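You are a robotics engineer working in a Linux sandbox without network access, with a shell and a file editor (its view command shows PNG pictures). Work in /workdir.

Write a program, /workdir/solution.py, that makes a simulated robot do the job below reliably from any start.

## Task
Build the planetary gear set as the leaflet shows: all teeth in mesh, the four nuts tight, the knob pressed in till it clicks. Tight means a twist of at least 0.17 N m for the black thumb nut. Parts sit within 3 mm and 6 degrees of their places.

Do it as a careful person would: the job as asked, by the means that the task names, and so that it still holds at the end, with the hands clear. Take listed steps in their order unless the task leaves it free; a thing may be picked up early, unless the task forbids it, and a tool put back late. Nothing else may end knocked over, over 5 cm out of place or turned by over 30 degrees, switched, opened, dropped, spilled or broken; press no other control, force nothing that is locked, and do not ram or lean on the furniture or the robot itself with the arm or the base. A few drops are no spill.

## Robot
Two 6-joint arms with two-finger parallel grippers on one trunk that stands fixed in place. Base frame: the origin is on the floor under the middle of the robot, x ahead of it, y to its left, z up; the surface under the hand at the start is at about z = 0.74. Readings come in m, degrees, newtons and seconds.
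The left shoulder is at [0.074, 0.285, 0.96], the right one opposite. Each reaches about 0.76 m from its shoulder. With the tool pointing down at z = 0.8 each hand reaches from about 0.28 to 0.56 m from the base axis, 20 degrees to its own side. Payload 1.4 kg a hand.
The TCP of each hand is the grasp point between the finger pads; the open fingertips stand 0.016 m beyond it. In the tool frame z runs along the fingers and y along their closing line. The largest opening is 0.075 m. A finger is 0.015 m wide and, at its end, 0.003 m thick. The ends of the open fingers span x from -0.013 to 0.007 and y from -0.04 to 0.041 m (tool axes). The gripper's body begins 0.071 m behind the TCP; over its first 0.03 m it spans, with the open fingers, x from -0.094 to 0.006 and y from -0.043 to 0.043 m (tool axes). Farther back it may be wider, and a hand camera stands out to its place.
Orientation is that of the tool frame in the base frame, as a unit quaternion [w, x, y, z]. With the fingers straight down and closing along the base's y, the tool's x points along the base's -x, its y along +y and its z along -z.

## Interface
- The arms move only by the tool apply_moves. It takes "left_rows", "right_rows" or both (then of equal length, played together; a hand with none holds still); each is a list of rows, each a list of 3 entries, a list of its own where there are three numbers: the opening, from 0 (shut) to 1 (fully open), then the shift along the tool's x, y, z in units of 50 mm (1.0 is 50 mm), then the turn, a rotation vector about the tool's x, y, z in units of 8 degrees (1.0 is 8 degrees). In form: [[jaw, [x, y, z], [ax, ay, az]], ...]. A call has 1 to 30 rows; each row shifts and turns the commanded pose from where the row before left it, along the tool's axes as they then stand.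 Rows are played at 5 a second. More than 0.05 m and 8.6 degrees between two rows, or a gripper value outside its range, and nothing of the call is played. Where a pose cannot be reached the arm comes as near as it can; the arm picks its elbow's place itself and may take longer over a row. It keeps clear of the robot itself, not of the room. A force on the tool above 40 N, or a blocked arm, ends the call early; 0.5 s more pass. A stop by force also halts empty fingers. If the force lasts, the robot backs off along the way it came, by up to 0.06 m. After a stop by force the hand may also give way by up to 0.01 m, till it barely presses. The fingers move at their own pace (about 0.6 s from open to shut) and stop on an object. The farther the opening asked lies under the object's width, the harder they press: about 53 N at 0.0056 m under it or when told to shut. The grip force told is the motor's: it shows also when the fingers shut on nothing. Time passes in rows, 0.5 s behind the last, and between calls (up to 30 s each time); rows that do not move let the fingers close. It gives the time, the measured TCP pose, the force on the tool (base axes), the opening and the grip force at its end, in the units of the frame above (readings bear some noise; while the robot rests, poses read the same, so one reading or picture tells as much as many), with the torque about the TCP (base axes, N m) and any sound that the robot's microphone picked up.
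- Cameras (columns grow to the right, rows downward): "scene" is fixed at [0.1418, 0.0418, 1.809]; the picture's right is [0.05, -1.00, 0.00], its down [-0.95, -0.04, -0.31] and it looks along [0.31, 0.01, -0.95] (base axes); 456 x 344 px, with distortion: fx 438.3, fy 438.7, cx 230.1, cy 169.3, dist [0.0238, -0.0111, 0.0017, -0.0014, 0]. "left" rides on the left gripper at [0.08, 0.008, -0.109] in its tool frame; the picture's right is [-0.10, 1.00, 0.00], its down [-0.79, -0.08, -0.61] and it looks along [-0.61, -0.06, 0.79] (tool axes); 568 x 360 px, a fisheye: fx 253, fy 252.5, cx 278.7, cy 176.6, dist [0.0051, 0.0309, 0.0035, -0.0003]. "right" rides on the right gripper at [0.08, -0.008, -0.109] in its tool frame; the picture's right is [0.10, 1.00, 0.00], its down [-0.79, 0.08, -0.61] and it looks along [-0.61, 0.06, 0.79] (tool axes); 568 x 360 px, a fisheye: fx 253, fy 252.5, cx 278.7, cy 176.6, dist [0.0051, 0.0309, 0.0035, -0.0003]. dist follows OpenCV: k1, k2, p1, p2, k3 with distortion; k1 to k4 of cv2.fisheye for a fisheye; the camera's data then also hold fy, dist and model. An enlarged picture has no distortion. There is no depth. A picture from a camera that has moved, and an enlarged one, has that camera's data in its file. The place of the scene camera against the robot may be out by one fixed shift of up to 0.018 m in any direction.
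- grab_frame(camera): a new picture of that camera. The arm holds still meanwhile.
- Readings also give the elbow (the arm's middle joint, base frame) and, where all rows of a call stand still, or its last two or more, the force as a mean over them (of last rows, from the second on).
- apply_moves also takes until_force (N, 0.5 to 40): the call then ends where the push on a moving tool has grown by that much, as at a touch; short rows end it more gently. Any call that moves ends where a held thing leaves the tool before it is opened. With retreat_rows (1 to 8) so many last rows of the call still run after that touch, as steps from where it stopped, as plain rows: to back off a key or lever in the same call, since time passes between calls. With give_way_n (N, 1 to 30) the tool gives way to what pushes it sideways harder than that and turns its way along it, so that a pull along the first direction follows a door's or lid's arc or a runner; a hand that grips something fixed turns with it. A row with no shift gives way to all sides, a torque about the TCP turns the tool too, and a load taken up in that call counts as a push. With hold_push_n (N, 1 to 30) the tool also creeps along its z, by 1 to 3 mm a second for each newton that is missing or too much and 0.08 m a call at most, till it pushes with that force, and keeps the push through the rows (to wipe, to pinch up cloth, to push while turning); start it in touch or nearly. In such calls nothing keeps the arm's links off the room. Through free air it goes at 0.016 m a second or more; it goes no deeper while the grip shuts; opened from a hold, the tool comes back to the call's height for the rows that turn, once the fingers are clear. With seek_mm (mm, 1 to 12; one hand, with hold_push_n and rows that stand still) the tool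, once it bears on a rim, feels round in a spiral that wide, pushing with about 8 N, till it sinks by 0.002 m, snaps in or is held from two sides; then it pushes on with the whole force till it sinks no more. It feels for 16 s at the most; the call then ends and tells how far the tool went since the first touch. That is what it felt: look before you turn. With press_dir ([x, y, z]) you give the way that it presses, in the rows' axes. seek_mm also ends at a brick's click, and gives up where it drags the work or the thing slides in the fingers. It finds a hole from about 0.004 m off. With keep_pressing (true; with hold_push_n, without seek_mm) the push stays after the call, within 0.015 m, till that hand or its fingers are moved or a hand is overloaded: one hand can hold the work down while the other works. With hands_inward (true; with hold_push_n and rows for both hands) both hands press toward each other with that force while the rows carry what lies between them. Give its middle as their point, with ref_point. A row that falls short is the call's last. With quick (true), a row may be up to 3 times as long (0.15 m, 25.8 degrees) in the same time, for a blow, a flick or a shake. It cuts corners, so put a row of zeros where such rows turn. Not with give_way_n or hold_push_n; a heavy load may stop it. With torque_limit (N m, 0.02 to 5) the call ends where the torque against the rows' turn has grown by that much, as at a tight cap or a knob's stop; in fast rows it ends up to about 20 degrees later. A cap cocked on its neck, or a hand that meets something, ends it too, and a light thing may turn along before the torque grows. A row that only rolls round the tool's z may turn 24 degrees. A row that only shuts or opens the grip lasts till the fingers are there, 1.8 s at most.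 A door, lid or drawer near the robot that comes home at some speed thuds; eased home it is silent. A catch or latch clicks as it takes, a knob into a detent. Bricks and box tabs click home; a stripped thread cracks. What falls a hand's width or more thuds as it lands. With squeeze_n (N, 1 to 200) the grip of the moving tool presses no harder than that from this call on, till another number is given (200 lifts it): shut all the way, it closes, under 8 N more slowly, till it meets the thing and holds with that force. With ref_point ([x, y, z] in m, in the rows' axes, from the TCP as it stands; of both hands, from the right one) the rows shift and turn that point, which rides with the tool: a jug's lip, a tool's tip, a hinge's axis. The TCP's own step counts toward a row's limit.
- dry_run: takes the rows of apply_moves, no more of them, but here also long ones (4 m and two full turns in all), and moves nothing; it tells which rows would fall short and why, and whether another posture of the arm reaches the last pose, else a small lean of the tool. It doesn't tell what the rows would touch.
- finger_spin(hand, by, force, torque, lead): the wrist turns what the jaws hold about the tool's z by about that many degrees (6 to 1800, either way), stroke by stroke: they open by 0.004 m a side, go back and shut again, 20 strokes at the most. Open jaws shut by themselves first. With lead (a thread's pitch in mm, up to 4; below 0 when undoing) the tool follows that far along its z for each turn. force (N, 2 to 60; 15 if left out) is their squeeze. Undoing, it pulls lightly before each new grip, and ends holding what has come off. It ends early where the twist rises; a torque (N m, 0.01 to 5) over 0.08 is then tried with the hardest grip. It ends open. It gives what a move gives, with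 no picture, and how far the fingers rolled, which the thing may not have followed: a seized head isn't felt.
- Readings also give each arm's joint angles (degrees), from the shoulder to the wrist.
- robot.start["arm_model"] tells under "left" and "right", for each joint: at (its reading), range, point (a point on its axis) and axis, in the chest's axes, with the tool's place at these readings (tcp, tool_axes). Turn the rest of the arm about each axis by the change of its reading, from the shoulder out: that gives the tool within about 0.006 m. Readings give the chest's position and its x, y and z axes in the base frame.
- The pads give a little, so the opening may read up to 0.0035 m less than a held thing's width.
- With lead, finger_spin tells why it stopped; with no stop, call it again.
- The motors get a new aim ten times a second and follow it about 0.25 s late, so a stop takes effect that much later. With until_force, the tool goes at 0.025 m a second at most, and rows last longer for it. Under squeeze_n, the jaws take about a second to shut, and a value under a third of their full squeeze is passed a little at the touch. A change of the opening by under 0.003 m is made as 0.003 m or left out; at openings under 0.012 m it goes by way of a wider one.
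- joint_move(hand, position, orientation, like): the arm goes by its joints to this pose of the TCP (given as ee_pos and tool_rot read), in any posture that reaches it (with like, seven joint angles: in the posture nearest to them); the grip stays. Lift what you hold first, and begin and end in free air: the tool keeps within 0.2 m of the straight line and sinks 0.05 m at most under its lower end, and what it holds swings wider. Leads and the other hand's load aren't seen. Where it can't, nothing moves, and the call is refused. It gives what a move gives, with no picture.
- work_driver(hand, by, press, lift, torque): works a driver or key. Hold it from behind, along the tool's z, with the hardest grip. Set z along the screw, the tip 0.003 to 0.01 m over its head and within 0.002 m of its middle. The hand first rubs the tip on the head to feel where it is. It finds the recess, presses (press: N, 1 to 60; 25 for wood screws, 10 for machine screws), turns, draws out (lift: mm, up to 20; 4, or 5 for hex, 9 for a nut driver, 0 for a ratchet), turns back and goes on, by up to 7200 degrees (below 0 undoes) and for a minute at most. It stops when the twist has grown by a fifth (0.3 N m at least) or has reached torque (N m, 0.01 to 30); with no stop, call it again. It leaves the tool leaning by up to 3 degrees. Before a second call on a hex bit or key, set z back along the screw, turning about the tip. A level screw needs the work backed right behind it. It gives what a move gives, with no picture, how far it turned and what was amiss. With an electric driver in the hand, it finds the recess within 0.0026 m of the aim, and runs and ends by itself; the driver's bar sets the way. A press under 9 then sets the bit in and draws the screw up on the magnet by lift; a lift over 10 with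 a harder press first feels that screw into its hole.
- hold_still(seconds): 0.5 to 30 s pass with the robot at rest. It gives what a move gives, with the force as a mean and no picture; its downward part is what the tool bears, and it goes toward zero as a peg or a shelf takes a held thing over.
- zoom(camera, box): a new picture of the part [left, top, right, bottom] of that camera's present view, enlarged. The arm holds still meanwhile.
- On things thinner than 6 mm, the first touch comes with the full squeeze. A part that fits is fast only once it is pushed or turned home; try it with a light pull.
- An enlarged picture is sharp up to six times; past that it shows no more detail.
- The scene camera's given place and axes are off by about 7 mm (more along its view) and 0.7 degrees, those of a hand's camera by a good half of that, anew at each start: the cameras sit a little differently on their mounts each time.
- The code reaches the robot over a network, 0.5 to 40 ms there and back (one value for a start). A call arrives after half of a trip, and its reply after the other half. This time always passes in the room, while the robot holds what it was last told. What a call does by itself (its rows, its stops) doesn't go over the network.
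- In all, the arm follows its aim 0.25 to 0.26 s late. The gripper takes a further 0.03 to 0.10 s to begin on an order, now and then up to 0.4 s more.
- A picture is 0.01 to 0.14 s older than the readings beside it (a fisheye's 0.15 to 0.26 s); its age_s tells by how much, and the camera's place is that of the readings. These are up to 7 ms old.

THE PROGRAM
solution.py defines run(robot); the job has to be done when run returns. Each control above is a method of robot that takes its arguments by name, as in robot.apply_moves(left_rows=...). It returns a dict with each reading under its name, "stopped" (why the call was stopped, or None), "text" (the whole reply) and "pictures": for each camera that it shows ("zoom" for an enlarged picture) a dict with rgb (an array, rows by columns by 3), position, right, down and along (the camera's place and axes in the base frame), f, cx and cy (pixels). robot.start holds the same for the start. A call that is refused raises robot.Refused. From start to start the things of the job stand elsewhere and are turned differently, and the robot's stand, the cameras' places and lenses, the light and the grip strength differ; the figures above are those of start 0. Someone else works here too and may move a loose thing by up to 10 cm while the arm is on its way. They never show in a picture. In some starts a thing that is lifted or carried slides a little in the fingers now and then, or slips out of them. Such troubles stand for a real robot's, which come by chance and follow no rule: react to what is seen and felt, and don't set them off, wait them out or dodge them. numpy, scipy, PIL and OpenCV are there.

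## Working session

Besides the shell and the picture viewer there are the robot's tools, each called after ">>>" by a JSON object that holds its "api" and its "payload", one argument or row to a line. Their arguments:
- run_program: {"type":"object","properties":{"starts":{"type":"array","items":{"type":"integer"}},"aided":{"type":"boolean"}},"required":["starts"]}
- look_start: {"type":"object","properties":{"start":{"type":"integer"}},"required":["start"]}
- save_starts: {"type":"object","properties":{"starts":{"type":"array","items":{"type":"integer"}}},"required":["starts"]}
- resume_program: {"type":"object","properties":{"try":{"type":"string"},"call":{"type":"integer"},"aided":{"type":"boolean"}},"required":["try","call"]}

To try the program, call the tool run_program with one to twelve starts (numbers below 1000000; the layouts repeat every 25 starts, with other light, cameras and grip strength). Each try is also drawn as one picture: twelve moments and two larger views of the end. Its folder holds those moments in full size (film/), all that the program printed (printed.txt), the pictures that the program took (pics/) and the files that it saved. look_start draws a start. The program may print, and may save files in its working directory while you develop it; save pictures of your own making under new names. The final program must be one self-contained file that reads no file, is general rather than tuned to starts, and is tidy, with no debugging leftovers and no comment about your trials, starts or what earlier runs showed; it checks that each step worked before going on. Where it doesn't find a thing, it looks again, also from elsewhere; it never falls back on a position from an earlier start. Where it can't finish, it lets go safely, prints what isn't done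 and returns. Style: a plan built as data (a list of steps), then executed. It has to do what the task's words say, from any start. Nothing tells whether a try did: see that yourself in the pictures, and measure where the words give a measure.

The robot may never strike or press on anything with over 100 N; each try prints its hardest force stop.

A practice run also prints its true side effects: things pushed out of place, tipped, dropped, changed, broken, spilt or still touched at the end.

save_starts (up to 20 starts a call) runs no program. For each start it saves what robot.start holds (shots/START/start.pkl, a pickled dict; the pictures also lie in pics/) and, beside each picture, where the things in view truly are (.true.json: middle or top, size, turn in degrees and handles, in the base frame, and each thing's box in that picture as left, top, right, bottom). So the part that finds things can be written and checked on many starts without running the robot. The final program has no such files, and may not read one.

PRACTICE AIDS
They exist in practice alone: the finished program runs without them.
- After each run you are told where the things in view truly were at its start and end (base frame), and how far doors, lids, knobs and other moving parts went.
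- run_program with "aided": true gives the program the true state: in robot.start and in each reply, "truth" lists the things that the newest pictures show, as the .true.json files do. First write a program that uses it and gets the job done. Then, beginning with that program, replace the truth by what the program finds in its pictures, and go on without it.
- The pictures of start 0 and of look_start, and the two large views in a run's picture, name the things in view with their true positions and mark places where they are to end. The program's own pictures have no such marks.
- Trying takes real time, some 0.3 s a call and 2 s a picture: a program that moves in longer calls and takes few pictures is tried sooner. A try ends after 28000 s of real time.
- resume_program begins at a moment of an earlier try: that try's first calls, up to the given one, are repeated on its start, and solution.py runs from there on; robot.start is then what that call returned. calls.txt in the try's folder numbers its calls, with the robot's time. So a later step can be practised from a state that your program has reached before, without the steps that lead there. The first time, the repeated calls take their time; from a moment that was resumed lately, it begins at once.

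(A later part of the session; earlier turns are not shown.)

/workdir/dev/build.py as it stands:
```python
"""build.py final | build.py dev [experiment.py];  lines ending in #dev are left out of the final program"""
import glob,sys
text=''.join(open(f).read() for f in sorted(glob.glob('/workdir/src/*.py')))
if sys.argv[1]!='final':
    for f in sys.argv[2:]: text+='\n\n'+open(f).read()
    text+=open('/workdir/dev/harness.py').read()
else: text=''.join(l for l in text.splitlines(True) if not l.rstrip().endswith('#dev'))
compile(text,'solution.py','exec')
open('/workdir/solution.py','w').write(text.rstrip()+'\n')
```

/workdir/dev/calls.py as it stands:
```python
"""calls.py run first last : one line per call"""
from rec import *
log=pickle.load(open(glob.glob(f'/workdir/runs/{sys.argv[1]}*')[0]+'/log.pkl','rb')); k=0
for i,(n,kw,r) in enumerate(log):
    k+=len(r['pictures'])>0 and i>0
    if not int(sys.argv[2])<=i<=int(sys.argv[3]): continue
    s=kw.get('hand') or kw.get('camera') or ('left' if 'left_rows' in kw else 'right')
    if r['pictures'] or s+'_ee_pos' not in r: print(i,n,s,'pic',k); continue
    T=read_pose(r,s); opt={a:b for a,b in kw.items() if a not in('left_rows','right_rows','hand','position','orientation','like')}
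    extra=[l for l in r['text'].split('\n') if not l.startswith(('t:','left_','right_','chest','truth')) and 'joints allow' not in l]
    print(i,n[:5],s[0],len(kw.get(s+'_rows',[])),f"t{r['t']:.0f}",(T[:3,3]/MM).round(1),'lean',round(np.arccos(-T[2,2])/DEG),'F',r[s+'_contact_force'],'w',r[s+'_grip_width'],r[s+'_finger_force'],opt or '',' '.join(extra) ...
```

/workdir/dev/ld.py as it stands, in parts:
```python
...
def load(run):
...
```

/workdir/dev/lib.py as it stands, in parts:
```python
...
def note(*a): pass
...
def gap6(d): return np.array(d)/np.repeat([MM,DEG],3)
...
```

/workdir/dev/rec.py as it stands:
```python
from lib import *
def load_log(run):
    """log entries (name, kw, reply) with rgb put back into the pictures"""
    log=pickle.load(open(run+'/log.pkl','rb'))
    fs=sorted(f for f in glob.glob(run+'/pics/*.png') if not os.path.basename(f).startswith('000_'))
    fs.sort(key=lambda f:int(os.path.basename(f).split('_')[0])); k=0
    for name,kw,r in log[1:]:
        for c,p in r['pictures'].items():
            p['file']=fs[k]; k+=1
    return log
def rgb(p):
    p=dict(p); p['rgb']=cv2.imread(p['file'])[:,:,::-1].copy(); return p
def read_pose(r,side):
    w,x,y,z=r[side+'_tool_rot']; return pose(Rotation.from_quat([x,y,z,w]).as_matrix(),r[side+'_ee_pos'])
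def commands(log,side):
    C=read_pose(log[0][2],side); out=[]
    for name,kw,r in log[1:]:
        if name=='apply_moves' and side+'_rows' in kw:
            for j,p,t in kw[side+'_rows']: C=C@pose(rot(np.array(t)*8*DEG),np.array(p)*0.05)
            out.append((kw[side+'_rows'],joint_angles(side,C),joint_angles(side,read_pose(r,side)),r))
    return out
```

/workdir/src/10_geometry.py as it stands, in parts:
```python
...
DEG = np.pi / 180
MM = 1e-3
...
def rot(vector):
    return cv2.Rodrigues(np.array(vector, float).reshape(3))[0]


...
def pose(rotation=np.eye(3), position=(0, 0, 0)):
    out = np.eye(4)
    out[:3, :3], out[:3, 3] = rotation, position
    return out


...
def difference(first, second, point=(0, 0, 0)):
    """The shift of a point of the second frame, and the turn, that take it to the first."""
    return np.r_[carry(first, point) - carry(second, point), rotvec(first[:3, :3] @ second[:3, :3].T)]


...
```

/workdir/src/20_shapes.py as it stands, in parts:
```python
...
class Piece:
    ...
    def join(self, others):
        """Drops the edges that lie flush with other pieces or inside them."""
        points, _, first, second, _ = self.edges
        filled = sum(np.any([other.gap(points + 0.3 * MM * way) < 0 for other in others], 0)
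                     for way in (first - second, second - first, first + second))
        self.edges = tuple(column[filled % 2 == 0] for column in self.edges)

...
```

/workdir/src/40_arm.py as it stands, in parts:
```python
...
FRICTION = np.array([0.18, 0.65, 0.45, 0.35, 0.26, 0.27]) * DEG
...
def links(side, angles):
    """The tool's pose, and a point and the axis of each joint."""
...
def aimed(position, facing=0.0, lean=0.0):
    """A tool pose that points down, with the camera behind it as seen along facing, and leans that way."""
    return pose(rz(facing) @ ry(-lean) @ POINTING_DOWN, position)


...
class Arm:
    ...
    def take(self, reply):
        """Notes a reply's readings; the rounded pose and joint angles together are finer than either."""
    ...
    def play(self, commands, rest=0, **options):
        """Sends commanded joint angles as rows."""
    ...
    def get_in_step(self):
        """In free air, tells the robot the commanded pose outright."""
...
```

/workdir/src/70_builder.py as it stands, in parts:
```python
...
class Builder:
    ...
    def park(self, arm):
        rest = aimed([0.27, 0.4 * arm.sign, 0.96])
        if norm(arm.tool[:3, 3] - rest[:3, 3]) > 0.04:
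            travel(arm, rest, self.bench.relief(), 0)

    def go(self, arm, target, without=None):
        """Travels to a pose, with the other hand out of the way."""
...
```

```bash
cd /workdir; grep -v "seen\|down\|  base" runs/017_start2/notes.txt | cut -c1-150 | tail -n 62
```

```text
140  grasp right fit lean 0.00 in part 0.00 open 28.30
144   grip [1.4 -0.0 1.0 0.4 -0.2 -0.2] width 11.10
147   held 0.71 [-1.8 -0.2 -1.7 0.8 -1.2 -0.1]
148  miss [1.8 -1.9 -2.6 -0.9 0.7 -0.0] TRUE [2.1 -1.8] foot 65 tilt 1
151  miss [-3.6 -2.2 -2.2 -0.9 0.7 0.0] TRUE [-3.9 -2.8] foot 64 tilt 1
154  miss [0.9 0.2 1.1 -0.4 -0.6 0.0] TRUE [1.1 0.2] foot 61 tilt 1
155  lower 38.00 at 35.96 [0.1 0.6 0.4 0.3 0.1] [0.8, 0.0, -0.5]
156  lower 0.00 at 0.92 [0.2 0.9 0.4 0.3 -0.0] [-0.1, 0.3, 2.8]
162  placed 0.72 [0.4 -0.1 -0.2 -0.5 0.2 -0.5]
162 CHECKPOINT 2 built ri(0,0,z14) bu(0,0,z14)
162 STEP 2 bushing
164  grasp right fit lean 0.00 in part 0.00 open 28.30
170   grip [-0.1 -0.5 1.5 -0.4 -0.2 0.0] width 11.10
173   held 0.84 [-1.5 0.0 1.2 -0.3 0.4 0.1]
174  miss [0.9 3.3 -1.5 -0.4 -0.1 0.0] TRUE [0.8 4.1] foot 64 tilt 0
177  miss [1.9 2.0 3.4 -0.0 -0.2 -0.0] TRUE [1.8 3.1] foot 59 tilt 0
180  miss [0.5 0.3 -0.4 -0.4 0.3 0.0] TRUE [0.8 1.1] foot 63 tilt 1
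181  lower 38.00 at 33.28 [0.1 0.6 -0.2 -0.1 0.1] [0.6, -0.8, 0.5]
182  lower 0.00 at 0.06 [0.0 0.5 -0.3 -0.1 -0.2] [-0.4, -1.2, 3.2]
188  placed 0.63 [-0.0 0.3 0.0 0.0 0.4 3.0]
188 CHECKPOINT 3 built ri(0,0,z14) bu(0,0,z14) bu(-0,0,z14)
188 STEP 3 bushing
190  grasp right fit lean 0.00 in part 0.00 open 28.30
197   grip [1.4 0.2 2.8 0.1 -0.0 -0.1] width 11.10
200   held 0.93 [-1.3 0.0 1.0 0.2 -0.2 0.0]
201  miss [3.8 -0.5 2.9 -0.6 -0.4 0.0] TRUE [2.9 -0.2] foot 59 tilt 1
204  miss [-0.6 1.0 0.0 -0.3 1.0 -0.0] TRUE [-1.1 0.8] foot 62 tilt 1
207  miss [-0.1 0.7 0.0 -0.4 0.9 -0.0] TRUE [-0.1 0.8] foot 62 tilt 1
208  lower 38.00 at 34.66 [-0.3 0.3 -0.1 -0.0 0.0] [-1.2, -0.5, 0.2]
209  lower 0.00 at 0.09 [-0.8 0.1 0.2 -0.2 0.0] [0.2, 1.2, 6.1]
215  placed 0.48 [-0.2 -0.3 -0.6 -0.3 1.3 -1.4]
215 CHECKPOINT 4 built ri(0,0,z14) bu(0,0,z14) bu(-0,0,z14) bu(-0,1,z14)
215 STEP 4 bushing
217  grasp right fit lean 0.00 in part 0.00 open 28.30
224   grip [-1.3 -0.5 0.4 -0.0 0.3 -0.1] width 10.70
227   held 0.74 [-1.5 0.0 0.7 -0.0 -0.3 -0.0]
228  miss [-1.9 -5.6 1.2 -0.8 -1.2 0.0] TRUE [-1.8 -5.1] foot 61 tilt 1
232  miss [-1.4 -0.3 0.1 -0.3 0.0 -0.0] TRUE [-0.8 -0.1] foot 63 tilt 0
235  miss [1.5 1.8 1.4 -0.1 -0.5 0.0] TRUE [1.2 1.9] foot 61 tilt 0
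238  miss [0.2 0.0 1.6 -0.5 -0.3 -0.0] TRUE [0.2 -0.1] foot 61 tilt 0
239  lower 38.00 at 32.88 [-0.9 -0.3 0.1 0.1 0.1] [-0.7, 0.1, 0.2]
240  lower 0.00 at -0.36 [-1.1 0.8 0.1 -0.1 0.2] [1.5, 1.0, 4.8]
246  placed 0.76 [-0.2 -0.3 -1.3 -0.9 -0.4 -0.8]
246 CHECKPOINT 5 built ri(0,0,z14) bu(0,0,z14) bu(0,-0,z14) bu(-0,0,z14) bu(-0,1,z14)
246 STEP 5 planet
248  grasp right fit lean 7.50 in part 7.50 open 38.00
252   grip [1.3 -0.4 3.6 0.1 -0.7 0.1] width 19.90
255   held 0.89 [-2.1 -0.0 -2.7 0.3 0.0 0.3]
256  miss [1.1 -7.5 -5.0 0.4 0.5 -0.4] TRUE [1.1 -6.8] foot 67 tilt 1
260  miss [-1.9 1.1 -0.4 -0.2 -0.2 0.5] TRUE [-0.9 1.2] foot 62 tilt 0
263  miss [0.0 2.0 0.8 0.0 -0.4 -0.1] TRUE [1.1 1.2] foot 61 tilt 0
266  miss [2.5 2.0 0.0 0.2 -0.7 0.1] TRUE [2.1 2.2] foot 62 tilt 1
269  miss [-0.4 -1.1 -0.4 -0.4 -0.1 0.0] TRUE [0.1 -0.8] foot 62 tilt 1
270  lower 38.00 at 32.49 [-1.9 -1.8 -0.6 0.5 0.0] [0.6, 1.8, 0.0]
271  lower 19.00 at 26.03 [-1.8 -1.6 -0.5 0.4 0.0] [-0.5, 0.5, 8.4]
272   nudge (0, 0, 0) at 26.44 [-2.3 -1.1 -0.5 0.4 0.1]
274   nudge (1.5, 0, 5) at 25.67 [-2.7 -1.5 -0.2 0.3 4.9]
276   nudge (-1.5, 0, -5) at 25.77 [-2.6 -0.2 -0.5 0.5 -4.9]
279   nudge (0, 1.5, 10) at 25.81 [-1.0 -2.5 -0.2 0.3 10.0]
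282   nudge (0, -1.5, -10) at 25.59 [-2.3 -1.4 -0.3 0.0 -10.2]
285   nudge (3, 0, 15) at 25.57 [-2.4 -2.1 -0.0 -0.0 15.3]
287   nudge (-3, 0, 0) at 22.39 [-0.8 -0.0 -1.0 0.4 -0.2]
```

```bash
cd /workdir/dev; cat joints.py; python joints.py 017_start2 144 156; python joints.py 017_start2 252 271
```

```text
"""joints.py run first last: commanded and read joint angles"""
from rec import *
log=pickle.load(open(glob.glob(f'/workdir/runs/{sys.argv[1]}*')[0]+'/log.pkl','rb')); C={s:read_pose(log[0][2],s) for s in SHOULDERS}; prev={}
for i,(name,kw,r) in enumerate(log):
    for s in C:
        if name=='joint_move' and kw['hand']==s: w,x,y,z=kw['orientation']; C[s]=pose(Rotation.from_quat([x,y,z,w]).as_matrix(),kw['position'])
        for j,p,t in kw.get(s+'_rows',[]): C[s]=C[s]@pose(rot(np.array(t)*8*DEG),np.array(p)*0.05)
        if s+'_rows' in kw:
            c=joint_angles(s,C[s])/DEG; q=joint_angles(s,read_pose(r,s))/DEG; pc,pq=prev.get(s,(c,q)); prev[s]=c,q
            f=lambda a:' '.join(f'{x:6.2f}' for x in a)
            if int(sys.argv[2])<=i<=int(sys.argv[3]): print(i,s[0],f"{len(kw[s+'_rows']):2d}",'dc',f(c-pc),'| dq',f(q-pq),'| lag',f(c-q),'|',r[s+'_ee_pos'][2],r[s+'_grip_width'])
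144 r  1 dc   0.00   0.00   0.00   0.00   0.00   0.00 | dq   0.06   0.16   0.09   0.08  -0.07  -0.07 | lag  -0.10   0.44   0.54  -0.61   0.09   0.05 | 0.7818 0.0111
145 r  4 dc  -0.00  -3.57  -2.69   4.76  -0.00  -0.00 | dq   0.00  -1.87  -2.24   4.11  -0.00   0.00 | lag  -0.11  -1.26   0.09   0.04   0.09   0.05 | 0.8056 0.0111
146 r 12 dc  24.36   2.01  -8.95   8.72   0.19 -26.61 | dq  24.41   0.12  -8.70   8.51  -0.05 -26.25 | lag  -0.16   0.62  -0.15   0.25   0.33  -0.31 | 0.8402 0.0111
149 r  2 dc  -0.68   0.33  -0.00   0.00  -0.10  -0.61 | dq  -0.57   0.78  -0.36   0.53  -0.03  -0.35 | lag  -0.27   0.17   0.20  -0.28   0.26  -0.57 | 0.8363 0.0111
150 r  2 dc   0.02  -0.00  -1.05   0.11  -0.00   0.89 | dq  -0.01   0.37  -1.68   0.24  -0.05   0.34 | lag  -0.23  -0.20   0.83  -0.41   0.31  -0.02 | 0.8397 0.0111
152 r  2 dc   0.00   1.09  -0.64   1.53  -1.01  -0.00 | dq   0.05   0.64  -0.23   1.46  -0.58   0.05 | lag  -0.28   0.24   0.41  -0.34  -0.12  -0.08 | 0.8371 0.0111
153 r  2 dc   0.00  -0.00  -0.09  -0.71   0.64   0.00 | dq  -0.04  -0.05   0.08  -0.50  -0.02  -0.11 | lag  -0.24   0.29   0.23  -0.56   0.55   0.03 | 0.8367 0.0111
155 r  4 dc   0.58   0.98   1.42  -1.73   0.44   0.35 | dq   0.25   0.75   1.36  -2.29   0.37   0.11 | lag   0.08   0.52   0.29  -0.01   0.62   0.27 | 0.8247 0.0111
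156 r 11 dc   0.00   2.84   3.56  -6.40  -0.00   0.00 | dq   0.04   2.67   3.19  -5.86  -0.01   0.13 | lag   0.04   0.70   0.66  -0.54   0.63   0.14 | 0.7896 0.0111
252 r  1 dc   0.00   0.00   0.00   0.00   0.00   0.00 | dq   0.05   0.51  -0.37   0.34   0.03  -0.08 | lag  -0.02   0.16   0.49  -0.28  -0.11  -0.19 | 0.7784 0.0199
253 r  4 dc  -0.00  -2.68  -3.92   5.10  -0.00  -0.00 | dq   0.09  -1.30  -3.07   4.59  -0.03   0.08 | lag  -0.11  -1.22  -0.36   0.23  -0.08  -0.27 | 0.8031 0.0199
254 r 13 dc  25.75 -18.35  29.91  -9.51  -0.63  -6.72 | dq  25.79 -20.05  28.99  -9.40  -0.59  -6.75 | lag  -0.14   0.49   0.56   0.13  -0.11  -0.23 | 0.8399 0.0199
257 r  3 dc  -1.43  -1.61   2.59  -1.80  -0.79  -0.64 | dq  -1.28  -0.03   2.30  -1.38  -0.60  -0.63 | lag  -0.29  -1.10   0.85  -0.28  -0.30  -0.24 | 0.8308 0.0199
258 r  2 dc   0.06  -0.64  -0.57   0.58  -0.28  -0.00 | dq  -0.10  -0.23  -0.13   0.72  -0.36   0.05 | lag  -0.12  -1.51   0.42  -0.43  -0.22  -0.29 | 0.8333 0.0199
259 r  2 dc  -0.00  -0.31  -0.07  -0.68   0.18   0.83 | dq   0.09  -0.38  -0.09  -0.64   0.02   0.35 | lag  -0.21  -1.44   0.44  -0.47  -0.06   0.18 | 0.8361 0.0199
261 r  2 dc   0.77   1.14  -0.00   0.63   0.86  -0.12 | dq   0.34  -0.12   0.50  -0.14   0.41  -0.04 | lag   0.21  -0.17  -0.06   0.29   0.39   0.11 | 0.8349 0.0199
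262 r  2 dc  -0.24   0.00  -0.00  -0.46  -1.05  -0.75 | dq  -0.11   0.00   0.10  -0.15  -0.61  -0.50 | lag   0.08  -0.18  -0.16  -0.01  -0.05  -0.15 | 0.8345 0.0199
264 r  2 dc   0.21   0.02   0.00  -0.31   0.06   0.62 | dq   0.16   0.08  -0.20  -0.26   0.02   0.18 | lag   0.12  -0.23   0.03  -0.06  -0.00   0.29 | 0.8346 0.0199
265 r  2 dc  -0.15   0.00  -0.00   0.92  -0.24   0.20 | dq   0.06   0.02  -0.14   0.93  -0.03   0.28 | lag  -0.09  -0.25   0.17  -0.07  -0.21   0.22 | 0.8354 0.0199
267 r  2 dc   0.00  -0.00   0.00  -0.66   0.98  -0.17 | dq   0.03  -0.01   0.05  -0.59   0.55   0.03 | lag  -0.12  -0.25   0.12  -0.14   0.22   0.02 | 0.8349 0.0199
268 r  2 dc   0.00   0.00  -0.00  -0.13  -0.60   0.00 | dq  -0.07   0.15  -0.48   0.18  -0.44  -0.04 | lag  -0.05  -0.40   0.60  -0.46   0.05   0.06 | 0.8358 0.0199
270 r  4 dc   0.24   1.96   1.59  -1.72   0.72   0.00 | dq   0.19   1.34   1.66  -2.10   0.54   0.02 | lag  -0.00   0.21   0.54  -0.08   0.23   0.05 | 0.819 0.0199
271 r  6 dc   0.00   1.58   1.73  -3.31   0.00   0.00 | dq  -0.03   0.41   0.82  -1.37  -0.07  -0.02 | lag   0.03   1.39   1.45  -2.02   0.30   0.06 | 0.8125 0.0199
```

```bash
cd /workdir; cat > exp/e5.py <<'E'
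def experiment(robot):
    b = Builder(robot); arm = b.arms[1]
    b.park(b.arms[0]); b.park(arm)
    b.go(arm, aimed([0.30, -0.02, 0.86], 0.5, 0))
    rng = np.random.default_rng(1)
    q0 = arm.aim.copy()
    def show(tag): note(tag, "cmd", " ".join(f"{x:5.2f}" for x in (arm.command - q0) / DEG), "| lag", " ".join(f"{x:5.2f}" for x in (arm.command - arm.motors) / DEG))
    show("start")
    arm.take(robot.hold_still(seconds=3)); show("wait")
    for way in (1, -1):
        for k in range(12):
            arm.play([arm.command + way * 0.2 * DEG], 1); show("step")
        arm.take(robot.hold_still(seconds=3)); show("wait")
    for rows in (1, 6):
        for k in range(6):
            d = (1 if k % 2 == 0 else -1) * (2 * FRICTION + 0.6 * DEG)
            c = arm.command.copy()
            arm.play([c + d * (i + 1) / rows for i in range(rows)], 1); show(f"rev{rows}")
    for half, top in ((1, 2.5), (2, 1.8), (3, 1.6)):
        for k in range(7):
            c = q0 + rng.normal(size=6) * 0.5 * DEG
            n = 28 // half
            arm.play([c + FRICTION * top * (1 - 0.8 * i / n) * (-1) ** i for i in range(n) for _ in range(half)] + [c], 1); show(f"dither{half}")
E
python dev/build.py dev exp/e5.py
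```

```text
(no output)
```

>>> {"api": "run_program", "payload": {
  "starts": [2,7]
}}

```text
start 2: the program ran to its end; ended at 196 s after 65 calls; force stops 0; side effects: none; picture: runs/018_start2/film.png
truly, at the start (base frame, m): gear base middle [0.484, 0.109, 0.769], turned -88.0 degrees; ring gear middle [0.481, 0.494, 0.754], turned -33.0 degrees; sun gear middle [0.439, 0.279, 0.758], turned 105.0 degrees; cross bridge middle [0.575, 0.303, 0.751], turned -154.0 degrees; brass bushing middle [0.431, -0.111, 0.759], turned 156.0 degrees; planet gear middle [0.532, -0.021, 0.758], turned -1.0 degrees; brass bushing middle [0.492, -0.305, 0.759], turned -74.0 degrees; planet gear middle [0.512, -0.1, 0.758], turned -78.0 degrees; brass bushing middle [0.428, -0.158, 0.759], turned -79.0 degrees; planet gear middle [0.555, -0.206, 0.758], turned -68.0 degrees; brass bushing middle [0.491, -0.278, 0.759], turned -90.0 degrees; planet gear middle [0.545, -0.311, 0.758], turned 118.0 degrees; black thumb nut middle [0.565, -0.07, 0.753], turned -143.0 degrees; black thumb nut middle [0.434, -0.041, 0.753], turned -70.0 degrees; black thumb nut middle [0.442, -0.231, 0.753], turned -145.0 degrees; black thumb nut middle [0.451, -0.284, 0.753], turned 86.0 degrees
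truly, at the end (base frame, m): gear base middle [0.484, 0.109, 0.769], turned -88.0 degrees; ring gear middle [0.481, 0.494, 0.754], turned -33.0 degrees; sun gear middle [0.439, 0.279, 0.758], turned 105.0 degrees; cross bridge middle [0.575, 0.303, 0.751], turned -154.0 degrees; brass bushing middle [0.431, -0.111, 0.759], turned 156.0 degrees; planet gear middle [0.532, -0.021, 0.758], turned -1.0 degrees; brass bushing middle [0.492, -0.305, 0.759], turned -74.0 degrees; planet gear middle [0.512, -0.1, 0.758], turned -78.0 degrees; brass bushing middle [0.428, -0.158, 0.759], turned -79.0 degrees; planet gear middle [0.555, -0.206, 0.758], turned -68.0 degrees; brass bushing middle [0.491, -0.278, 0.759], turned -90.0 degrees; planet gear middle [0.545, -0.311, 0.758], turned 118.0 degrees; black thumb nut middle [0.565, -0.07, 0.753], turned -143.0 degrees; black thumb nut middle [0.434, -0.041, 0.753], turned -70.0 degrees; black thumb nut middle [0.442, -0.231, 0.753], turned -145.0 degrees; black thumb nut middle [0.451, -0.284, 0.753], turned 86.0 degrees
calls 66 wall 135 cpu 0

start 7: the program ran to its end; ended at 195 s after 65 calls; force stops 0; side effects: none; picture: runs/018_start7/film.png
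truly, at the start (base frame, m): gear base middle [0.543, 0.102, 0.769], turned -84.0 degrees; ring gear middle [0.501, 0.522, 0.753], turned 114.0 degrees; sun gear middle [0.404, 0.23, 0.758], turned 123.0 degrees; cross bridge middle [0.558, 0.304, 0.751], turned -86.0 degrees; brass bushing middle [0.516, -0.091, 0.759], turned 35.0 degrees; planet gear middle [0.563, -0.039, 0.758], turned -179.0 degrees; brass bushing middle [0.491, -0.013, 0.753], turned -146.0 degrees; planet gear middle [0.559, -0.147, 0.758], turned -82.0 degrees; brass bushing middle [0.478, -0.325, 0.759], turned 111.0 degrees; planet gear middle [0.555, -0.219, 0.758], turned -71.0 degrees; brass bushing middle [0.488, -0.287, 0.759], turned -93.0 degrees; planet gear middle [0.568, -0.318, 0.758], turned -104.0 degrees; black thumb nut middle [0.443, -0.1, 0.753], turned -31.0 degrees; black thumb nut middle [0.437, -0.14, 0.753], turned -93.0 degrees; black thumb nut middle [0.436, -0.047, 0.753], turned 129.0 degrees; black thumb nut middle [0.429, -0.252, 0.753], turned -94.0 degrees
truly, at the end (base frame, m): gear base middle [0.543, 0.102, 0.769], turned -84.0 degrees; ring gear middle [0.501, 0.522, 0.753], turned 114.0 degrees; sun gear middle [0.404, 0.23, 0.758], turned 123.0 degrees; cross bridge middle [0.558, 0.304, 0.751], turned -86.0 degrees; brass bushing middle [0.516, -0.091, 0.759], turned 35.0 degrees; planet gear middle [0.563, -0.039, 0.758], turned -179.0 degrees; brass bushing middle [0.491, -0.013, 0.753], turned -146.0 degrees; planet gear middle [0.559, -0.147, 0.758], turned -82.0 degrees; brass bushing middle [0.478, -0.325, 0.759], turned 111.0 degrees; planet gear middle [0.555, -0.219, 0.758], turned -71.0 degrees; brass bushing middle [0.488, -0.287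, 0.759], turned -93.0 degrees; planet gear middle [0.568, -0.318, 0.758], turned -104.0 degrees; black thumb nut middle [0.443, -0.1, 0.753], turned -31.0 degrees; black thumb nut middle [0.437, -0.14, 0.753], turned -93.0 degrees; black thumb nut middle [0.436, -0.047, 0.753], turned 129.0 degrees; black thumb nut middle [0.429, -0.252, 0.753], turned -94.0 degrees
calls 66 wall 136 cpu 0
```

```bash
cd /workdir; paste <(cut -c1-200 runs/018_start2/notes.txt | sed 's/cmd.*|//') <(sed 's/.*|//' runs/018_start7/notes.txt)
```

```text
5 start  lag  0.04  0.84 -0.66  0.19  0.07  0.29	 lag  0.30  0.44  0.05  0.13  0.13  0.35
6 wait  lag  0.04  0.81 -0.62  0.18  0.07  0.29	 lag  0.29  0.41  0.10  0.12  0.12  0.35
7 step  lag  0.18  0.91 -0.43  0.37  0.27  0.40	 lag  0.22  0.52  0.19  0.01  0.01  0.36
8 step  lag  0.22  0.62  0.02 -0.06  0.28  0.57	 lag  0.36  0.67  0.18  0.12  0.35  0.54
9 step  lag  0.23  0.29  0.28 -0.29  0.24  0.28	 lag  0.10  0.72  0.37 -0.10  0.22  0.46
10 step  lag  0.19  0.51  0.45 -0.03  0.44  0.30	 lag  0.12  0.79  0.21 -0.05  0.24  0.05
11 step  lag  0.10  0.57  0.25  0.07  0.45  0.49	 lag  0.12  0.67  0.09  0.04  0.32  0.15
12 step  lag  0.14  0.46  0.16  0.20  0.37  0.28	 lag  0.08  0.56  0.21 -0.04  0.34  0.25
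13 step  lag  0.18  0.56  0.21  0.26  0.55  0.38	 lag  0.13  0.49  0.04 -0.02  0.40  0.36
14 step  lag  0.05  0.56  0.16  0.50  0.27  0.28	 lag  0.19  0.71  0.14  0.15  0.43  0.45
15 step  lag  0.24  0.46  0.06  0.19  0.46  0.48	 lag  0.23  0.67  0.07  0.13  0.50  0.57
16 step  lag  0.15  0.40 -0.02  0.19  0.35  0.48	 lag  0.32  0.67  0.18  0.11  0.51  0.35
17 step  lag  0.14  0.20  0.04 -0.04  0.27  0.09	 lag  0.07  0.63  0.24  0.15  0.41  0.25
18 step  lag  0.08  0.23  0.24 -0.10  0.16  0.07	 lag  0.15  0.68  0.19  0.05  0.51  0.36
19 wait  lag  0.06  0.20  0.28 -0.11  0.16  0.09	 lag  0.14  0.67  0.17  0.04  0.52  0.36
20 step  lag -0.04  0.01  0.06 -0.23  0.05 -0.11	 lag -0.06  0.40  0.00 -0.26  0.22  0.24
21 step  lag -0.14 -0.15 -0.14 -0.10 -0.13 -0.31	 lag -0.01  0.24 -0.12  0.04  0.09  0.05
22 step  lag -0.27 -0.34 -0.08 -0.44 -0.31 -0.52	 lag -0.18  0.04 -0.33 -0.06 -0.16 -0.15
23 step  lag -0.31 -0.50 -0.25 -0.16 -0.25 -0.60	 lag -0.19 -0.12 -0.55  0.10 -0.15 -0.26
24 step  lag -0.21 -0.70 -0.45 -0.04 -0.24 -0.32	 lag -0.30 -0.33 -0.31 -0.16 -0.36 -0.36
25 step  lag -0.23 -0.71 -0.36 -0.04 -0.34 -0.42	 lag -0.16 -0.50  0.01 -0.36 -0.31 -0.35
26 step  lag -0.15 -0.90 -0.02 -0.10 -0.35 -0.20	 lag -0.05 -0.62  0.07 -0.27 -0.18 -0.35
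27 step  lag -0.20 -0.91 -0.02 -0.39 -0.45 -0.31	 lag  0.02 -0.63 -0.11 -0.08 -0.20 -0.23
28 step  lag -0.15 -0.70 -0.21 -0.10 -0.15 -0.41	 lag -0.18 -0.63 -0.20 -0.06 -0.18 -0.04
29 step  lag -0.12 -0.92 -0.15 -0.33 -0.23 -0.50	 lag -0.20 -0.69 -0.41  0.01 -0.18 -0.15
30 step  lag -0.22 -0.89 -0.27 -0.25 -0.24 -0.31	 lag -0.08 -0.85 -0.61 -0.04 -0.19 -0.15
31 step  lag -0.23 -1.03  0.04 -0.43 -0.24 -0.41	 lag -0.20 -0.75 -0.51 -0.05 -0.36 -0.36
32 wait  lag -0.22 -1.04  0.10 -0.46 -0.25 -0.41	 lag -0.18 -0.72 -0.48 -0.04 -0.37 -0.35
33 rev1  lag  0.04  0.84 -0.04  0.12  0.36  0.15	 lag  0.39  0.89 -0.01  0.34  0.13  0.60
34 rev1  lag -0.05 -0.75 -0.48 -0.04 -0.04 -0.22	 lag  0.13 -0.62 -0.74 -0.29 -0.39  0.06
35 rev1  lag  0.07  0.74  0.26  0.40  0.18  0.33	 lag  0.68  1.12  0.01  0.22  0.35  0.79
36 rev1  lag -0.32 -1.04 -0.90 -0.05 -0.23 -0.41	 lag  0.14 -0.31 -0.51 -0.07 -0.29  0.03
37 rev1  lag -0.05  0.78  0.38  0.52  0.27  0.32	 lag  0.56  0.79  0.21  0.06  0.24  0.61
38 rev1  lag -0.35 -1.14 -0.56 -0.11 -0.14 -0.32	 lag  0.03 -0.95  0.31 -0.58 -0.28 -0.25
39 rev6  lag -0.17  0.68 -0.29  0.63  0.38  0.03	 lag  0.13  0.75  0.07 -0.17  0.24  0.48
40 rev6  lag -0.34 -0.98  0.02 -0.17 -0.14 -0.23	 lag -0.21 -0.81 -0.07 -0.33 -0.38 -0.55
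41 rev6  lag  0.12  0.79  0.26  0.08  0.27  0.43	 lag  0.22  0.66  0.32  0.11  0.23  0.30
42 rev6  lag -0.11 -0.71 -0.63 -0.21 -0.16 -0.31	 lag -0.29 -0.85 -0.29 -0.34 -0.36 -0.53
43 rev6  lag  0.03  0.47  0.20 -0.17  0.28  0.13	 lag  0.19  0.80 -0.10  0.24  0.24  0.19
44 rev6  lag -0.37 -0.73  0.18 -0.40 -0.31 -0.61	 lag -0.25 -0.80 -0.44 -0.23 -0.41 -0.14
45 dither1  lag -0.09 -0.15  0.07 -0.18 -0.04 -0.02	 lag  0.11  0.04 -0.22 -0.07  0.05  0.20
46 dither1  lag -0.06  0.07  0.24 -0.29  0.02  0.05	 lag  0.03  0.03 -0.05 -0.20  0.01  0.07
47 dither1  lag  0.03 -0.16  0.16 -0.11  0.04  0.12	 lag -0.16  0.03 -0.24  0.39 -0.08  0.12
48 dither1  lag -0.21 -0.01 -0.60  0.06 -0.03 -0.35	 lag  0.03  0.25  0.02 -0.01  0.03 -0.01
49 dither1  lag -0.17 -0.11  0.32 -0.04 -0.07 -0.24	 lag -0.01  0.01 -0.08 -0.14 -0.00  0.09
50 dither1  lag -0.15  0.08  0.43 -0.39  0.04  0.00	 lag -0.10 -0.01 -0.38  0.40 -0.08 -0.08
51 dither1  lag -0.05  0.02  0.09 -0.27  0.07  0.14	 lag  0.01 -0.18 -0.20  0.14 -0.13  0.05
52 dither2  lag  0.03  0.35  0.02 -0.20 -0.09  0.10	 lag -0.05 -0.15  0.05  0.01 -0.16  0.10
53 dither2  lag  0.01 -0.14 -0.45 -0.05 -0.03  0.13	 lag -0.06 -0.05  0.56 -0.22 -0.16  0.24
54 dither2  lag -0.08  0.01  0.14 -0.15 -0.01  0.21	 lag  0.17  0.17 -0.54  0.18 -0.13  0.19
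55 dither2  lag  0.03 -0.17 -0.01  0.12  0.01  0.13	 lag  0.11 -0.34  0.08 -0.00  0.00  0.17
56 dither2  lag  0.04 -0.11 -0.14  0.02  0.01  0.22	 lag -0.06  0.10  0.07  0.19 -0.18  0.12
57 dither2  lag  0.00 -0.18  0.28 -0.13  0.03  0.34	 lag  0.13  0.28  0.04  0.06 -0.08  0.44
58 dither2  lag  0.07  0.12 -0.85  0.43 -0.04  0.39	 lag  0.00 -0.00  0.17 -0.14 -0.13  0.20
59 dither3  lag  0.19 -0.11  0.10 -0.32  0.02  0.51	 lag  0.14 -0.34 -0.42  0.09  0.03  0.29
60 dither3  lag  0.17 -0.20 -0.44  0.34  0.02  0.24	 lag  0.14 -0.17  0.24 -0.05 -0.06  0.34
61 dither3  lag -0.03  0.23  0.18 -0.45 -0.02  0.21	 lag  0.02 -0.36  0.07  0.02 -0.05  0.30
62 dither3  lag -0.05 -0.29  0.42 -0.27 -0.03  0.02	 lag  0.03 -0.25  0.38 -0.16 -0.14  0.32
63 dither3  lag  0.05 -0.14  0.37 -0.23 -0.10  0.01	 lag  0.06  0.07 -0.16  0.14 -0.18  0.29
64 dither3  lag -0.09 -0.13  0.38 -0.47  0.10  0.20	 lag -0.04 -0.24  0.27 -0.08 -0.23  0.11
65 dither3  lag -0.06 -0.35  0.51 -0.35  0.08  0.07	 lag  0.16 -0.27  0.47 -0.48  0.16  0.27
```

```bash
cd /workdir/dev; cat > t_noise.py <<'E'
from rec import *
for run in sys.argv[1:]:
    log=pickle.load(open(glob.glob(f'/workdir/runs/{run}*')[0]+'/log.pkl','rb')); s='right'; C=read_pose(log[0][2],s); E=[]
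    for i,(name,kw,r) in enumerate(log):
        for j,p,t in kw.get(s+'_rows',[]): C=C@pose(rot(np.array(t)*8*DEG),np.array(p)*0.05)
        if s+'_rows' in kw and i>=45:
            T=read_pose(r,s); E.append(np.r_[gap6(difference(T,C)),difference(T,C,[-0.044,0,-0.24])[:3]/MM])
    E=np.array(E); print(E.round(1)); print('std',E.std(0).round(2))
print(log[46][2]['text'])
E
python t_noise.py 018_start2 018_start7
```

```text
[[-0.8 -0.3 -0.7 -0.2  0.2 -0.   0.1  0.7 -0.9]
 [-0.2  0.4  1.3 -0.1  0.1  0.1  0.2  0.7  1.2]
 [ 0.1 -0.  -0.5 -0.1  0.2  0.   0.9  0.4 -0.7]
 [-3.3 -1.2 -2.4 -0.4  0.3 -0.2 -1.9  0.4 -2.7]
 [ 0.2  1.7  0.3 -0.  -0.1 -0.1 -0.2  1.7  0.4]
 [-0.3  1.3  2.2  0.   0.   0.1 -0.3  1.2  2.2]
 [-0.8 -0.3  0.5 -0.2  0.2  0.2 -0.2  0.6  0.4]
 [ 0.3 -0.6  2.2 -0.  -0.1 -0.  -0.2 -0.5  2.2]
 [-1.9 -2.4 -2.5 -0.6  0.5  0.1  0.3  0.1 -3.1]
 [-0.2  0.2  0.5 -0.   0.   0.3 -0.3  0.6  0.5]
 [ 0.2 -0.2 -1.3 -0.2  0.2  0.   0.9  0.5 -1.5]
 [-0.4 -1.  -1.4 -0.2  0.2  0.1  0.2 -0.1 -1.5]
 [ 0.5  0.3 -0.1 -0.   0.1  0.3  0.7  0.7 -0.2]
 [-1.3 -2.8 -2.6 -0.3  0.1  0.3 -0.9 -1.3 -2.8]
 [ 0.4 -1.9 -0.2 -0.3  0.3  0.3  1.6 -0.5 -0.6]
 [-0.1 -1.9 -3.1 -0.3  0.2  0.   0.7 -0.8 -3.4]
 [-0.4 -0.6  2.2 -0.1  0.1  0.2 -0.1 -0.2  2.1]
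 [ 0.3  0.5 -0.2 -0.2  0.2  0.1  1.   1.4 -0.4]
 [ 1.   0.2  0.4 -0.1  0.  -0.   1.2  0.5  0.4]
 [-0.7  0.3  0.7 -0.2  0.3  0.2  0.5  1.1  0.5]
 [-0.   0.8 -0.3 -0.2  0.2  0.1  0.7  1.6 -0.4]]
std [0.9  1.14 1.53 0.14 0.14 0.15 0.76 0.77 1.63]
[[-0.5 -1.5 -0.3 -0.2  0.3  0.1  0.5 -0.7 -0.5]
 [-0.6 -0.9  0.3 -0.1  0.1  0.1 -0.1 -0.2  0.2]
 [-0.3  0.8 -0.8  0.1 -0.2  0.3 -1.3  0.7 -0.6]
 [ 0.5  0.4  1.7  0.2 -0.2  0.  -0.4 -0.6  2. ]
 [-0.7 -0.7  0.1 -0.1  0.1  0.1 -0.2  0.  -0.1]
 [-0.6 -0.  -1.5 -0.  -0.1  0.1 -1.   0.1 -1.5]
 [-0.2 -0.9 -1.8 -0.2  0.1  0.1  0.1  0.1 -1.9]
 [ 0.2 -0.  -0.6 -0.2 -0.   0.1  0.1  1.  -0.7]
 [ 1.6  1.4  1.9  0.  -0.3  0.4  0.   1.4  2.1]
 [-0.1 -2.4 -0.9 -0.2 -0.  -0.1 -0.1 -1.5 -0.9]
 [ 0.5 -0.6 -1.6 -0.2  0.2  0.2  1.1  0.4 -1.8]
 [ 1.   0.9  0.9  0.1 -0.3  0.2 -0.4  0.6  1.1]
 [ 1.6 -0.2  1.9  0.2 -0.3  0.3  0.3 -0.9  2.2]
 [ 0.6 -0.1  0.8 -0.  -0.1  0.3  0.   0.3  0.8]
 [-1.  -2.6 -3.4 -0.5  0.4  0.1  0.8 -0.4 -3.9]
 [ 1.5 -0.2 -0.  -0.  -0.   0.2  1.2 -0.   0. ]
 [ 0.2 -0.4 -1.8 -0.3  0.2  0.2  0.9  0.8 -2. ]
 [ 1.2  0.2 -0.  -0.2 -0.1  0.3  0.6  1.2  0. ]
 [ 0.6 -0.9 -0.2 -0.1 -0.2  0.2 -0.2 -0.4 -0.1]
 [ 0.8  0.2 -0.3 -0.2 -0.2  0.2  0.1  1.3 -0.3]
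 [ 0.6 -0.4  0.5 -0.1  0.2  0.1  1.5  0.3  0.3]]
std [0.77 0.95 1.3  0.17 0.2  0.1  0.68 0.75 1.45]
t: 72.2
left_ee_pos: [0.2704, 0.4031, 0.9588]
left_tool_rot: [0.001, -0.002, 1.0, 0.006]
left_contact_force: [0.5, 0.7, -0.4]
left_torque: [0.0, -0.01, -0.01]
left_grip_width: 0.075
left_finger_force: 0.0
left_joint angles: [-21.7, 0.5, 0.0, 109.0, 70.2, 90.6, -21.6]
left_elbow: [0.0811, 0.3081, 1.224]
right_ee_pos: [0.2992, -0.0235, 0.8579]
right_tool_rot: [-0.006, -0.244, 0.97, -0.004]
right_contact_force: [-1.5, -0.4, -0.9]
right_torque: [0.01, 0.03, 0.0]
right_grip_width: 0.075
right_finger_force: 0.0
right_joint angles: [46.9, 34.9, 0.0, 87.1, 58.8, 90.0, 18.8]
right_elbow: [0.1772, -0.1749, 1.177]
right joints allow a turn about the tool's z of: [100.0, -140.0]
chest position: [0.0001, -0.0, 0.9601]
chest axes: [[1.0, 0.0, 0.0], [0.0, 1.0, 0.0], [0.0, 0.0, 1.0]]
```

```bash
cd /workdir; cat > exp/e5.py <<'E'
def experiment(robot):
    b = Builder(robot); arm = b.arms[1]
    b.park(b.arms[0]); b.park(arm)
    b.go(arm, aimed([0.30, -0.02, 0.86], 0.5, 0))
    def show(tag): note(tag, "lag", " ".join(f"{x:5.2f}" for x in (arm.command - arm.motors) / DEG), "|", " ".join(f"{x:5.1f}" for x in gap6(difference(links("right", arm.motors)[0], links("right", arm.command)[0]))))
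    show("start")
    def rows(rs, **o): arm.take(robot.apply_moves(right_rows=[[1, list(p), [0, 0, 0]] for p in rs], **o))
    for k in range(5): rows([(0, 0, 0)]); show("zero1")
    for k in range(5): rows([(0, 0, 0)] * 10); show("zero10")
    for k in range(6): rows([(1e-4, 0, 0), (-1e-4, 0, 0)]); show("tiny")
    for k in range(6): rows([(0, 0, -0.05)] * 4 + [(0, 0, 0.05)] * 4); show("updown")
    for k in range(6): rows([(0, 0, -0.05)] * 4 + [(0, 0, 0.05)] * 4 + [(0, 0, 0)] * 4); show("updown+rest")
    for k in range(6): rows([(0, 0, -0.05)] * 4 + [(0, 0, 0.0125)] * 16); show("slowdown")
    for k in range(6): rows([(0, 0, -0.05)] * 4 + [(0, 0, 0.05)] * 4, until_force=30); show("until")
    for k in range(6):
        arm.aim = arm.command.copy(); arm.sag = np.zeros(6); arm.get_in_step(); show("jointmove")
E
python dev/build.py dev exp/e5.py
```

```text
(no output)
```

>>> {"api": "run_program", "payload": {
  "starts": [2]
}}

```text
start 2: the program ran to its end; ended at 107 s after 51 calls; force stops 0; side effects: none; picture: runs/019_start2/film.png
truly, at the start (base frame, m): gear base middle [0.484, 0.109, 0.769], turned -88.0 degrees; ring gear middle [0.481, 0.494, 0.754], turned -33.0 degrees; sun gear middle [0.439, 0.279, 0.758], turned 105.0 degrees; cross bridge middle [0.575, 0.303, 0.751], turned -154.0 degrees; brass bushing middle [0.431, -0.111, 0.759], turned 156.0 degrees; planet gear middle [0.532, -0.021, 0.758], turned -1.0 degrees; brass bushing middle [0.492, -0.305, 0.759], turned -74.0 degrees; planet gear middle [0.512, -0.1, 0.758], turned -78.0 degrees; brass bushing middle [0.428, -0.158, 0.759], turned -79.0 degrees; planet gear middle [0.555, -0.206, 0.758], turned -68.0 degrees; brass bushing middle [0.491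, -0.278, 0.759], turned -90.0 degrees; planet gear middle [0.545, -0.311, 0.758], turned 118.0 degrees; black thumb nut middle [0.565, -0.07, 0.753], turned -143.0 degrees; black thumb nut middle [0.434, -0.041, 0.753], turned -70.0 degrees; black thumb nut middle [0.442, -0.231, 0.753], turned -145.0 degrees; black thumb nut middle [0.451, -0.284, 0.753], turned 86.0 degrees
truly, at the end (base frame, m): gear base middle [0.484, 0.109, 0.769], turned -88.0 degrees; ring gear middle [0.481, 0.494, 0.754], turned -33.0 degrees; sun gear middle [0.439, 0.279, 0.758], turned 105.0 degrees; cross bridge middle [0.575, 0.303, 0.751], turned -154.0 degrees; brass bushing middle [0.431, -0.111, 0.759], turned 156.0 degrees; planet gear middle [0.532, -0.021, 0.758], turned -1.0 degrees; brass bushing middle [0.492, -0.305, 0.759], turned -74.0 degrees; planet gear middle [0.512, -0.1, 0.758], turned -78.0 degrees; brass bushing middle [0.428, -0.158, 0.759], turned -79.0 degrees; planet gear middle [0.555, -0.206, 0.758], turned -68.0 degrees; brass bushing middle [0.491, -0.278, 0.759], turned -90.0 degrees; planet gear middle [0.545, -0.311, 0.758], turned 118.0 degrees; black thumb nut middle [0.565, -0.07, 0.753], turned -143.0 degrees; black thumb nut middle [0.434, -0.041, 0.753], turned -70.0 degrees; black thumb nut middle [0.442, -0.231, 0.753], turned -145.0 degrees; black thumb nut middle [0.451, -0.284, 0.753], turned 86.0 degrees
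calls 52 wall 75 cpu 0
```

```bash
cd /workdir; cat runs/019_start2/notes.txt
```

```text
5 start lag  0.17  0.90 -0.88  0.46  0.17  0.29 |  -0.4  -1.6   2.1   0.5  -0.2   0.1
6 zero1 lag  0.17  0.90 -0.88  0.46  0.17  0.29 |  -0.4  -1.6   2.1   0.5  -0.2   0.1
7 zero1 lag  0.17  0.90 -0.88  0.46  0.17  0.29 |  -0.4  -1.6   2.1   0.5  -0.2   0.1
8 zero1 lag  0.16  0.90 -0.87  0.47  0.17  0.29 |  -0.4  -1.5   2.1   0.5  -0.2   0.1
9 zero1 lag  0.16  0.90 -0.87  0.47  0.17  0.29 |  -0.4  -1.5   2.1   0.5  -0.2   0.1
10 zero1 lag  0.16  0.90 -0.87  0.47  0.17  0.29 |  -0.4  -1.5   2.1   0.5  -0.2   0.1
11 zero10 lag  0.16  0.87 -0.82  0.44  0.17  0.29 |  -0.3  -1.4   2.2   0.5  -0.2   0.1
12 zero10 lag  0.15  0.87 -0.82  0.44  0.17  0.28 |  -0.3  -1.3   2.2   0.5  -0.2   0.1
13 zero10 lag  0.15  0.84 -0.76  0.42  0.17  0.29 |  -0.2  -1.2   2.2   0.5  -0.2   0.1
14 zero10 lag  0.14  0.84 -0.75  0.43  0.18  0.28 |  -0.2  -1.1   2.2   0.5  -0.2   0.1
15 zero10 lag  0.14  0.84 -0.75  0.43  0.14  0.29 |  -0.1  -1.2   2.2   0.5  -0.2   0.1
16 tiny lag  0.14  0.81 -0.73  0.41  0.14  0.29 |  -0.1  -1.2   2.2   0.5  -0.2   0.1
17 tiny lag  0.14  0.81 -0.73  0.41  0.14  0.29 |  -0.1  -1.2   2.2   0.5  -0.2   0.1
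18 tiny lag  0.14  0.81 -0.73  0.41  0.14  0.29 |  -0.1  -1.2   2.2   0.5  -0.2   0.1
19 tiny lag  0.13  0.81 -0.72  0.42  0.14  0.29 |  -0.1  -1.1   2.2   0.5  -0.2   0.2
20 tiny lag  0.13  0.79 -0.68  0.39  0.14  0.29 |  -0.1  -1.0   2.2   0.5  -0.2   0.2
21 tiny lag  0.13  0.79 -0.68  0.39  0.14  0.29 |  -0.1  -1.0   2.2   0.5  -0.2   0.2
22 updown lag  0.11  0.65  0.52 -0.40  0.16  0.20 |   1.8   1.5   6.1   0.7  -0.4   0.1
23 updown lag  0.11  0.61  0.34 -0.32  0.16  0.20 |   1.3   0.9   5.1   0.6  -0.3   0.1
24 updown lag  0.17  0.51  0.94 -0.71  0.18  0.29 |   2.6   1.7   7.0   0.7  -0.4   0.1
25 updown lag  0.08  0.57  0.52 -0.42  0.16  0.22 |   1.5   1.4   5.6   0.6  -0.3   0.1
26 updown lag  0.10  0.53  0.29 -0.20  0.18  0.20 |   1.3   1.0   4.4   0.6  -0.3   0.1
27 updown lag  0.08  0.47  0.54 -0.30  0.17  0.19 |   1.8   1.7   5.0   0.6  -0.3   0.1
28 updown+rest lag  0.02  0.50  0.46 -0.31  0.16  0.21 |   1.3   1.6   4.9   0.6  -0.3   0.2
29 updown+rest lag  0.01  0.46  0.65 -0.40  0.16  0.20 |   1.6   2.1   5.4   0.6  -0.4   0.2
30 updown+rest lag  0.06  0.47  0.63 -0.41  0.17  0.19 |   1.7   1.8   5.4   0.6  -0.3   0.1
31 updown+rest lag  0.03  0.42  0.24 -0.25  0.15  0.19 |   0.6   0.8   3.6   0.4  -0.2   0.2
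32 updown+rest lag  0.05  0.40  0.49 -0.30  0.16  0.19 |   1.4   1.5   4.4   0.5  -0.3   0.1
33 updown+rest lag  0.07  0.45  0.24 -0.28  0.18  0.19 |   0.6   0.6   3.8   0.4  -0.1   0.1
34 slowdown lag  0.03  0.33  0.72 -0.49  0.13  0.19 |   1.6   1.8   4.9   0.5  -0.3   0.2
35 slowdown lag -0.06  0.36  0.66 -0.49  0.13  0.12 |   1.0   2.0   4.9   0.5  -0.3   0.2
36 slowdown lag -0.00  0.30  0.62 -0.64  0.16  0.10 |   0.5   1.2   4.4   0.3  -0.1   0.1
37 slowdown lag  0.08  0.34  0.60 -0.71  0.16  0.12 |   0.7   0.6   4.7   0.3  -0.0   0.0
38 slowdown lag  0.04  0.36  0.46 -0.68  0.13  0.11 |   0.2   0.2   4.3   0.2   0.0   0.1
39 slowdown lag  0.01  0.31  0.66 -0.94  0.13  0.10 |  -0.0   0.3   4.9   0.1   0.1   0.1
40 until lag  0.08  0.34  0.88 -0.92  0.14  0.12 |   1.2   1.0   5.8   0.3  -0.1   0.0
41 until lag  0.03  0.35  0.67 -0.77  0.13  0.19 |   0.7   0.8   5.1   0.3  -0.1   0.2
42 until lag -0.02  0.35  0.67 -0.77  0.15  0.09 |   0.4   1.1   5.1   0.3  -0.1   0.1
43 until lag -0.01  0.33  0.54 -0.77  0.15  0.12 |  -0.1   0.5   4.5   0.2   0.0   0.1
44 until lag -0.03  0.37  0.63 -0.91  0.17  0.09 |  -0.3   0.6   5.2   0.2   0.1   0.1
45 until lag -0.03  0.37  0.96 -0.98  0.15  0.11 |   0.8   1.7   6.4   0.4  -0.1   0.1
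46 jointmove lag  0.01  0.37  0.41 -0.32  0.15  0.10 |   0.8   1.4   4.0   0.4  -0.2   0.1
47 jointmove lag  0.01  0.37  0.40 -0.33  0.15  0.11 |   0.7   1.3   3.9   0.4  -0.2   0.1
48 jointmove lag  0.01  0.35  0.39 -0.32  0.15  0.10 |   0.7   1.3   3.8   0.4  -0.2   0.1
49 jointmove lag  0.01  0.33  0.42 -0.34  0.15  0.11 |   0.7   1.3   3.7   0.4  -0.2   0.1
50 jointmove lag -0.00  0.32  0.41 -0.34  0.15  0.10 |   0.6   1.3   3.6   0.4  -0.1   0.1
51 jointmove lag  0.01  0.32  0.40 -0.35  0.15  0.11 |   0.6   1.2   3.6   0.4  -0.1   0.1
```

```bash
cd /workdir/dev; python calls.py 017_start0 331 341; tail -8 ../runs/017_start0/notes.txt; tail -12 ../runs/017_start0/calls.txt | cut -c1-150
```

```text
331 zoom right pic 105
332 apply r 4 t494 [ 581.7 -304.4  781. ] lean 2 F [-1.5, 0.3, 0.9] w 0.0381 0.1  
333 apply r 2 t494 [ 584.6 -303.3  777.2] lean 3 F [-1.1, 0.2, 0.1] w 0.0381 0.1  
334 apply r 2 t495 [ 580.7 -302.6  779.2] lean 2 F [-0.1, 0.6, -0.2] w 0.0381 0.1  
335 apply r 2 t496 [ 587.  -302.7  786.2] lean 3 F [-1.5, 0.7, -0.2] w 0.0381 0.2  
336 apply r 1 t497 [ 587.1 -303.3  786.4] lean 3 F [-0.9, 0.0, -0.2] w 0.0207 52.6 {'squeeze_n': 200} 
337 apply r 4 t499 [ 585.3 -303.   811.1] lean 3 F [-1.3, 0.4, 0.2] w 0.0 40.9  stopped in row 4 (right hand): the held thing left the tool; the commanded pose is now the measured one
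338 apply r 1 t500 [ 585.  -303.4  815.2] lean 3 F [2.7, 0.4, -0.4] w 0.0 40.6  stopped in row 1 (right hand): the held thing left the tool; the commanded pose is now the measured one
339 joint r 0 t500 [ 585.5 -302.5  815.9] lean 3 F [-2.2, 0.4, 0.0] w 0.0 40.7  
340 apply r 30 t507 [367.4 -18.9 854.7] lean 3 F [-2.2, -1.7, -0.2] w 0.0 40.9  
341 apply r 6 t508 [352.2  -0.6 843.9] lean 3 F [0.4, -0.5, 0.5] w 0.0 40.3  
327   gear 0.59 [-0.2 -0.8 -0.4 0.0 -0.0 -0.4]
327 CHECKPOINT 8 built ri(0,0,z14) bu(-0,0,z14) pl(-1,0,z14) bu(-1,-0,z14) pl(-1,-0,z14) bu(-1,-0,z14) bu(-1,-1,z14) pl(-1,0,z14)
327 STEP 8 planet
329   seen planet 0.85 tilt 0.70 [575.9 -302.7 757.0] moved [6.3 1.5 0.0]
329  grasp right fit lean 0.00 in part 0.00 open 38.00
331   seen planet 0.88 tilt 0.26 [576.2 -303.2 757.2] moved [0.3 -0.6 0.2]
332   down [1.1 0.7 -0.3 0.2 -0.4 -0.0]
336   grip [-4.4 0.3 -5.4 0.0 0.7 0.0] width 20.70
330 492.0 s apply_moves
331 492.0 s zoom
332 493.5 s apply_moves
333 494.4 s apply_moves
334 495.3 s apply_moves
335 496.3 s apply_moves
336 497.2 s apply_moves
337 498.9 s apply_moves
338 499.5 s apply_moves
339 500.2 s joint_move
340 506.7 s apply_moves
341 508.4 s apply_moves
```

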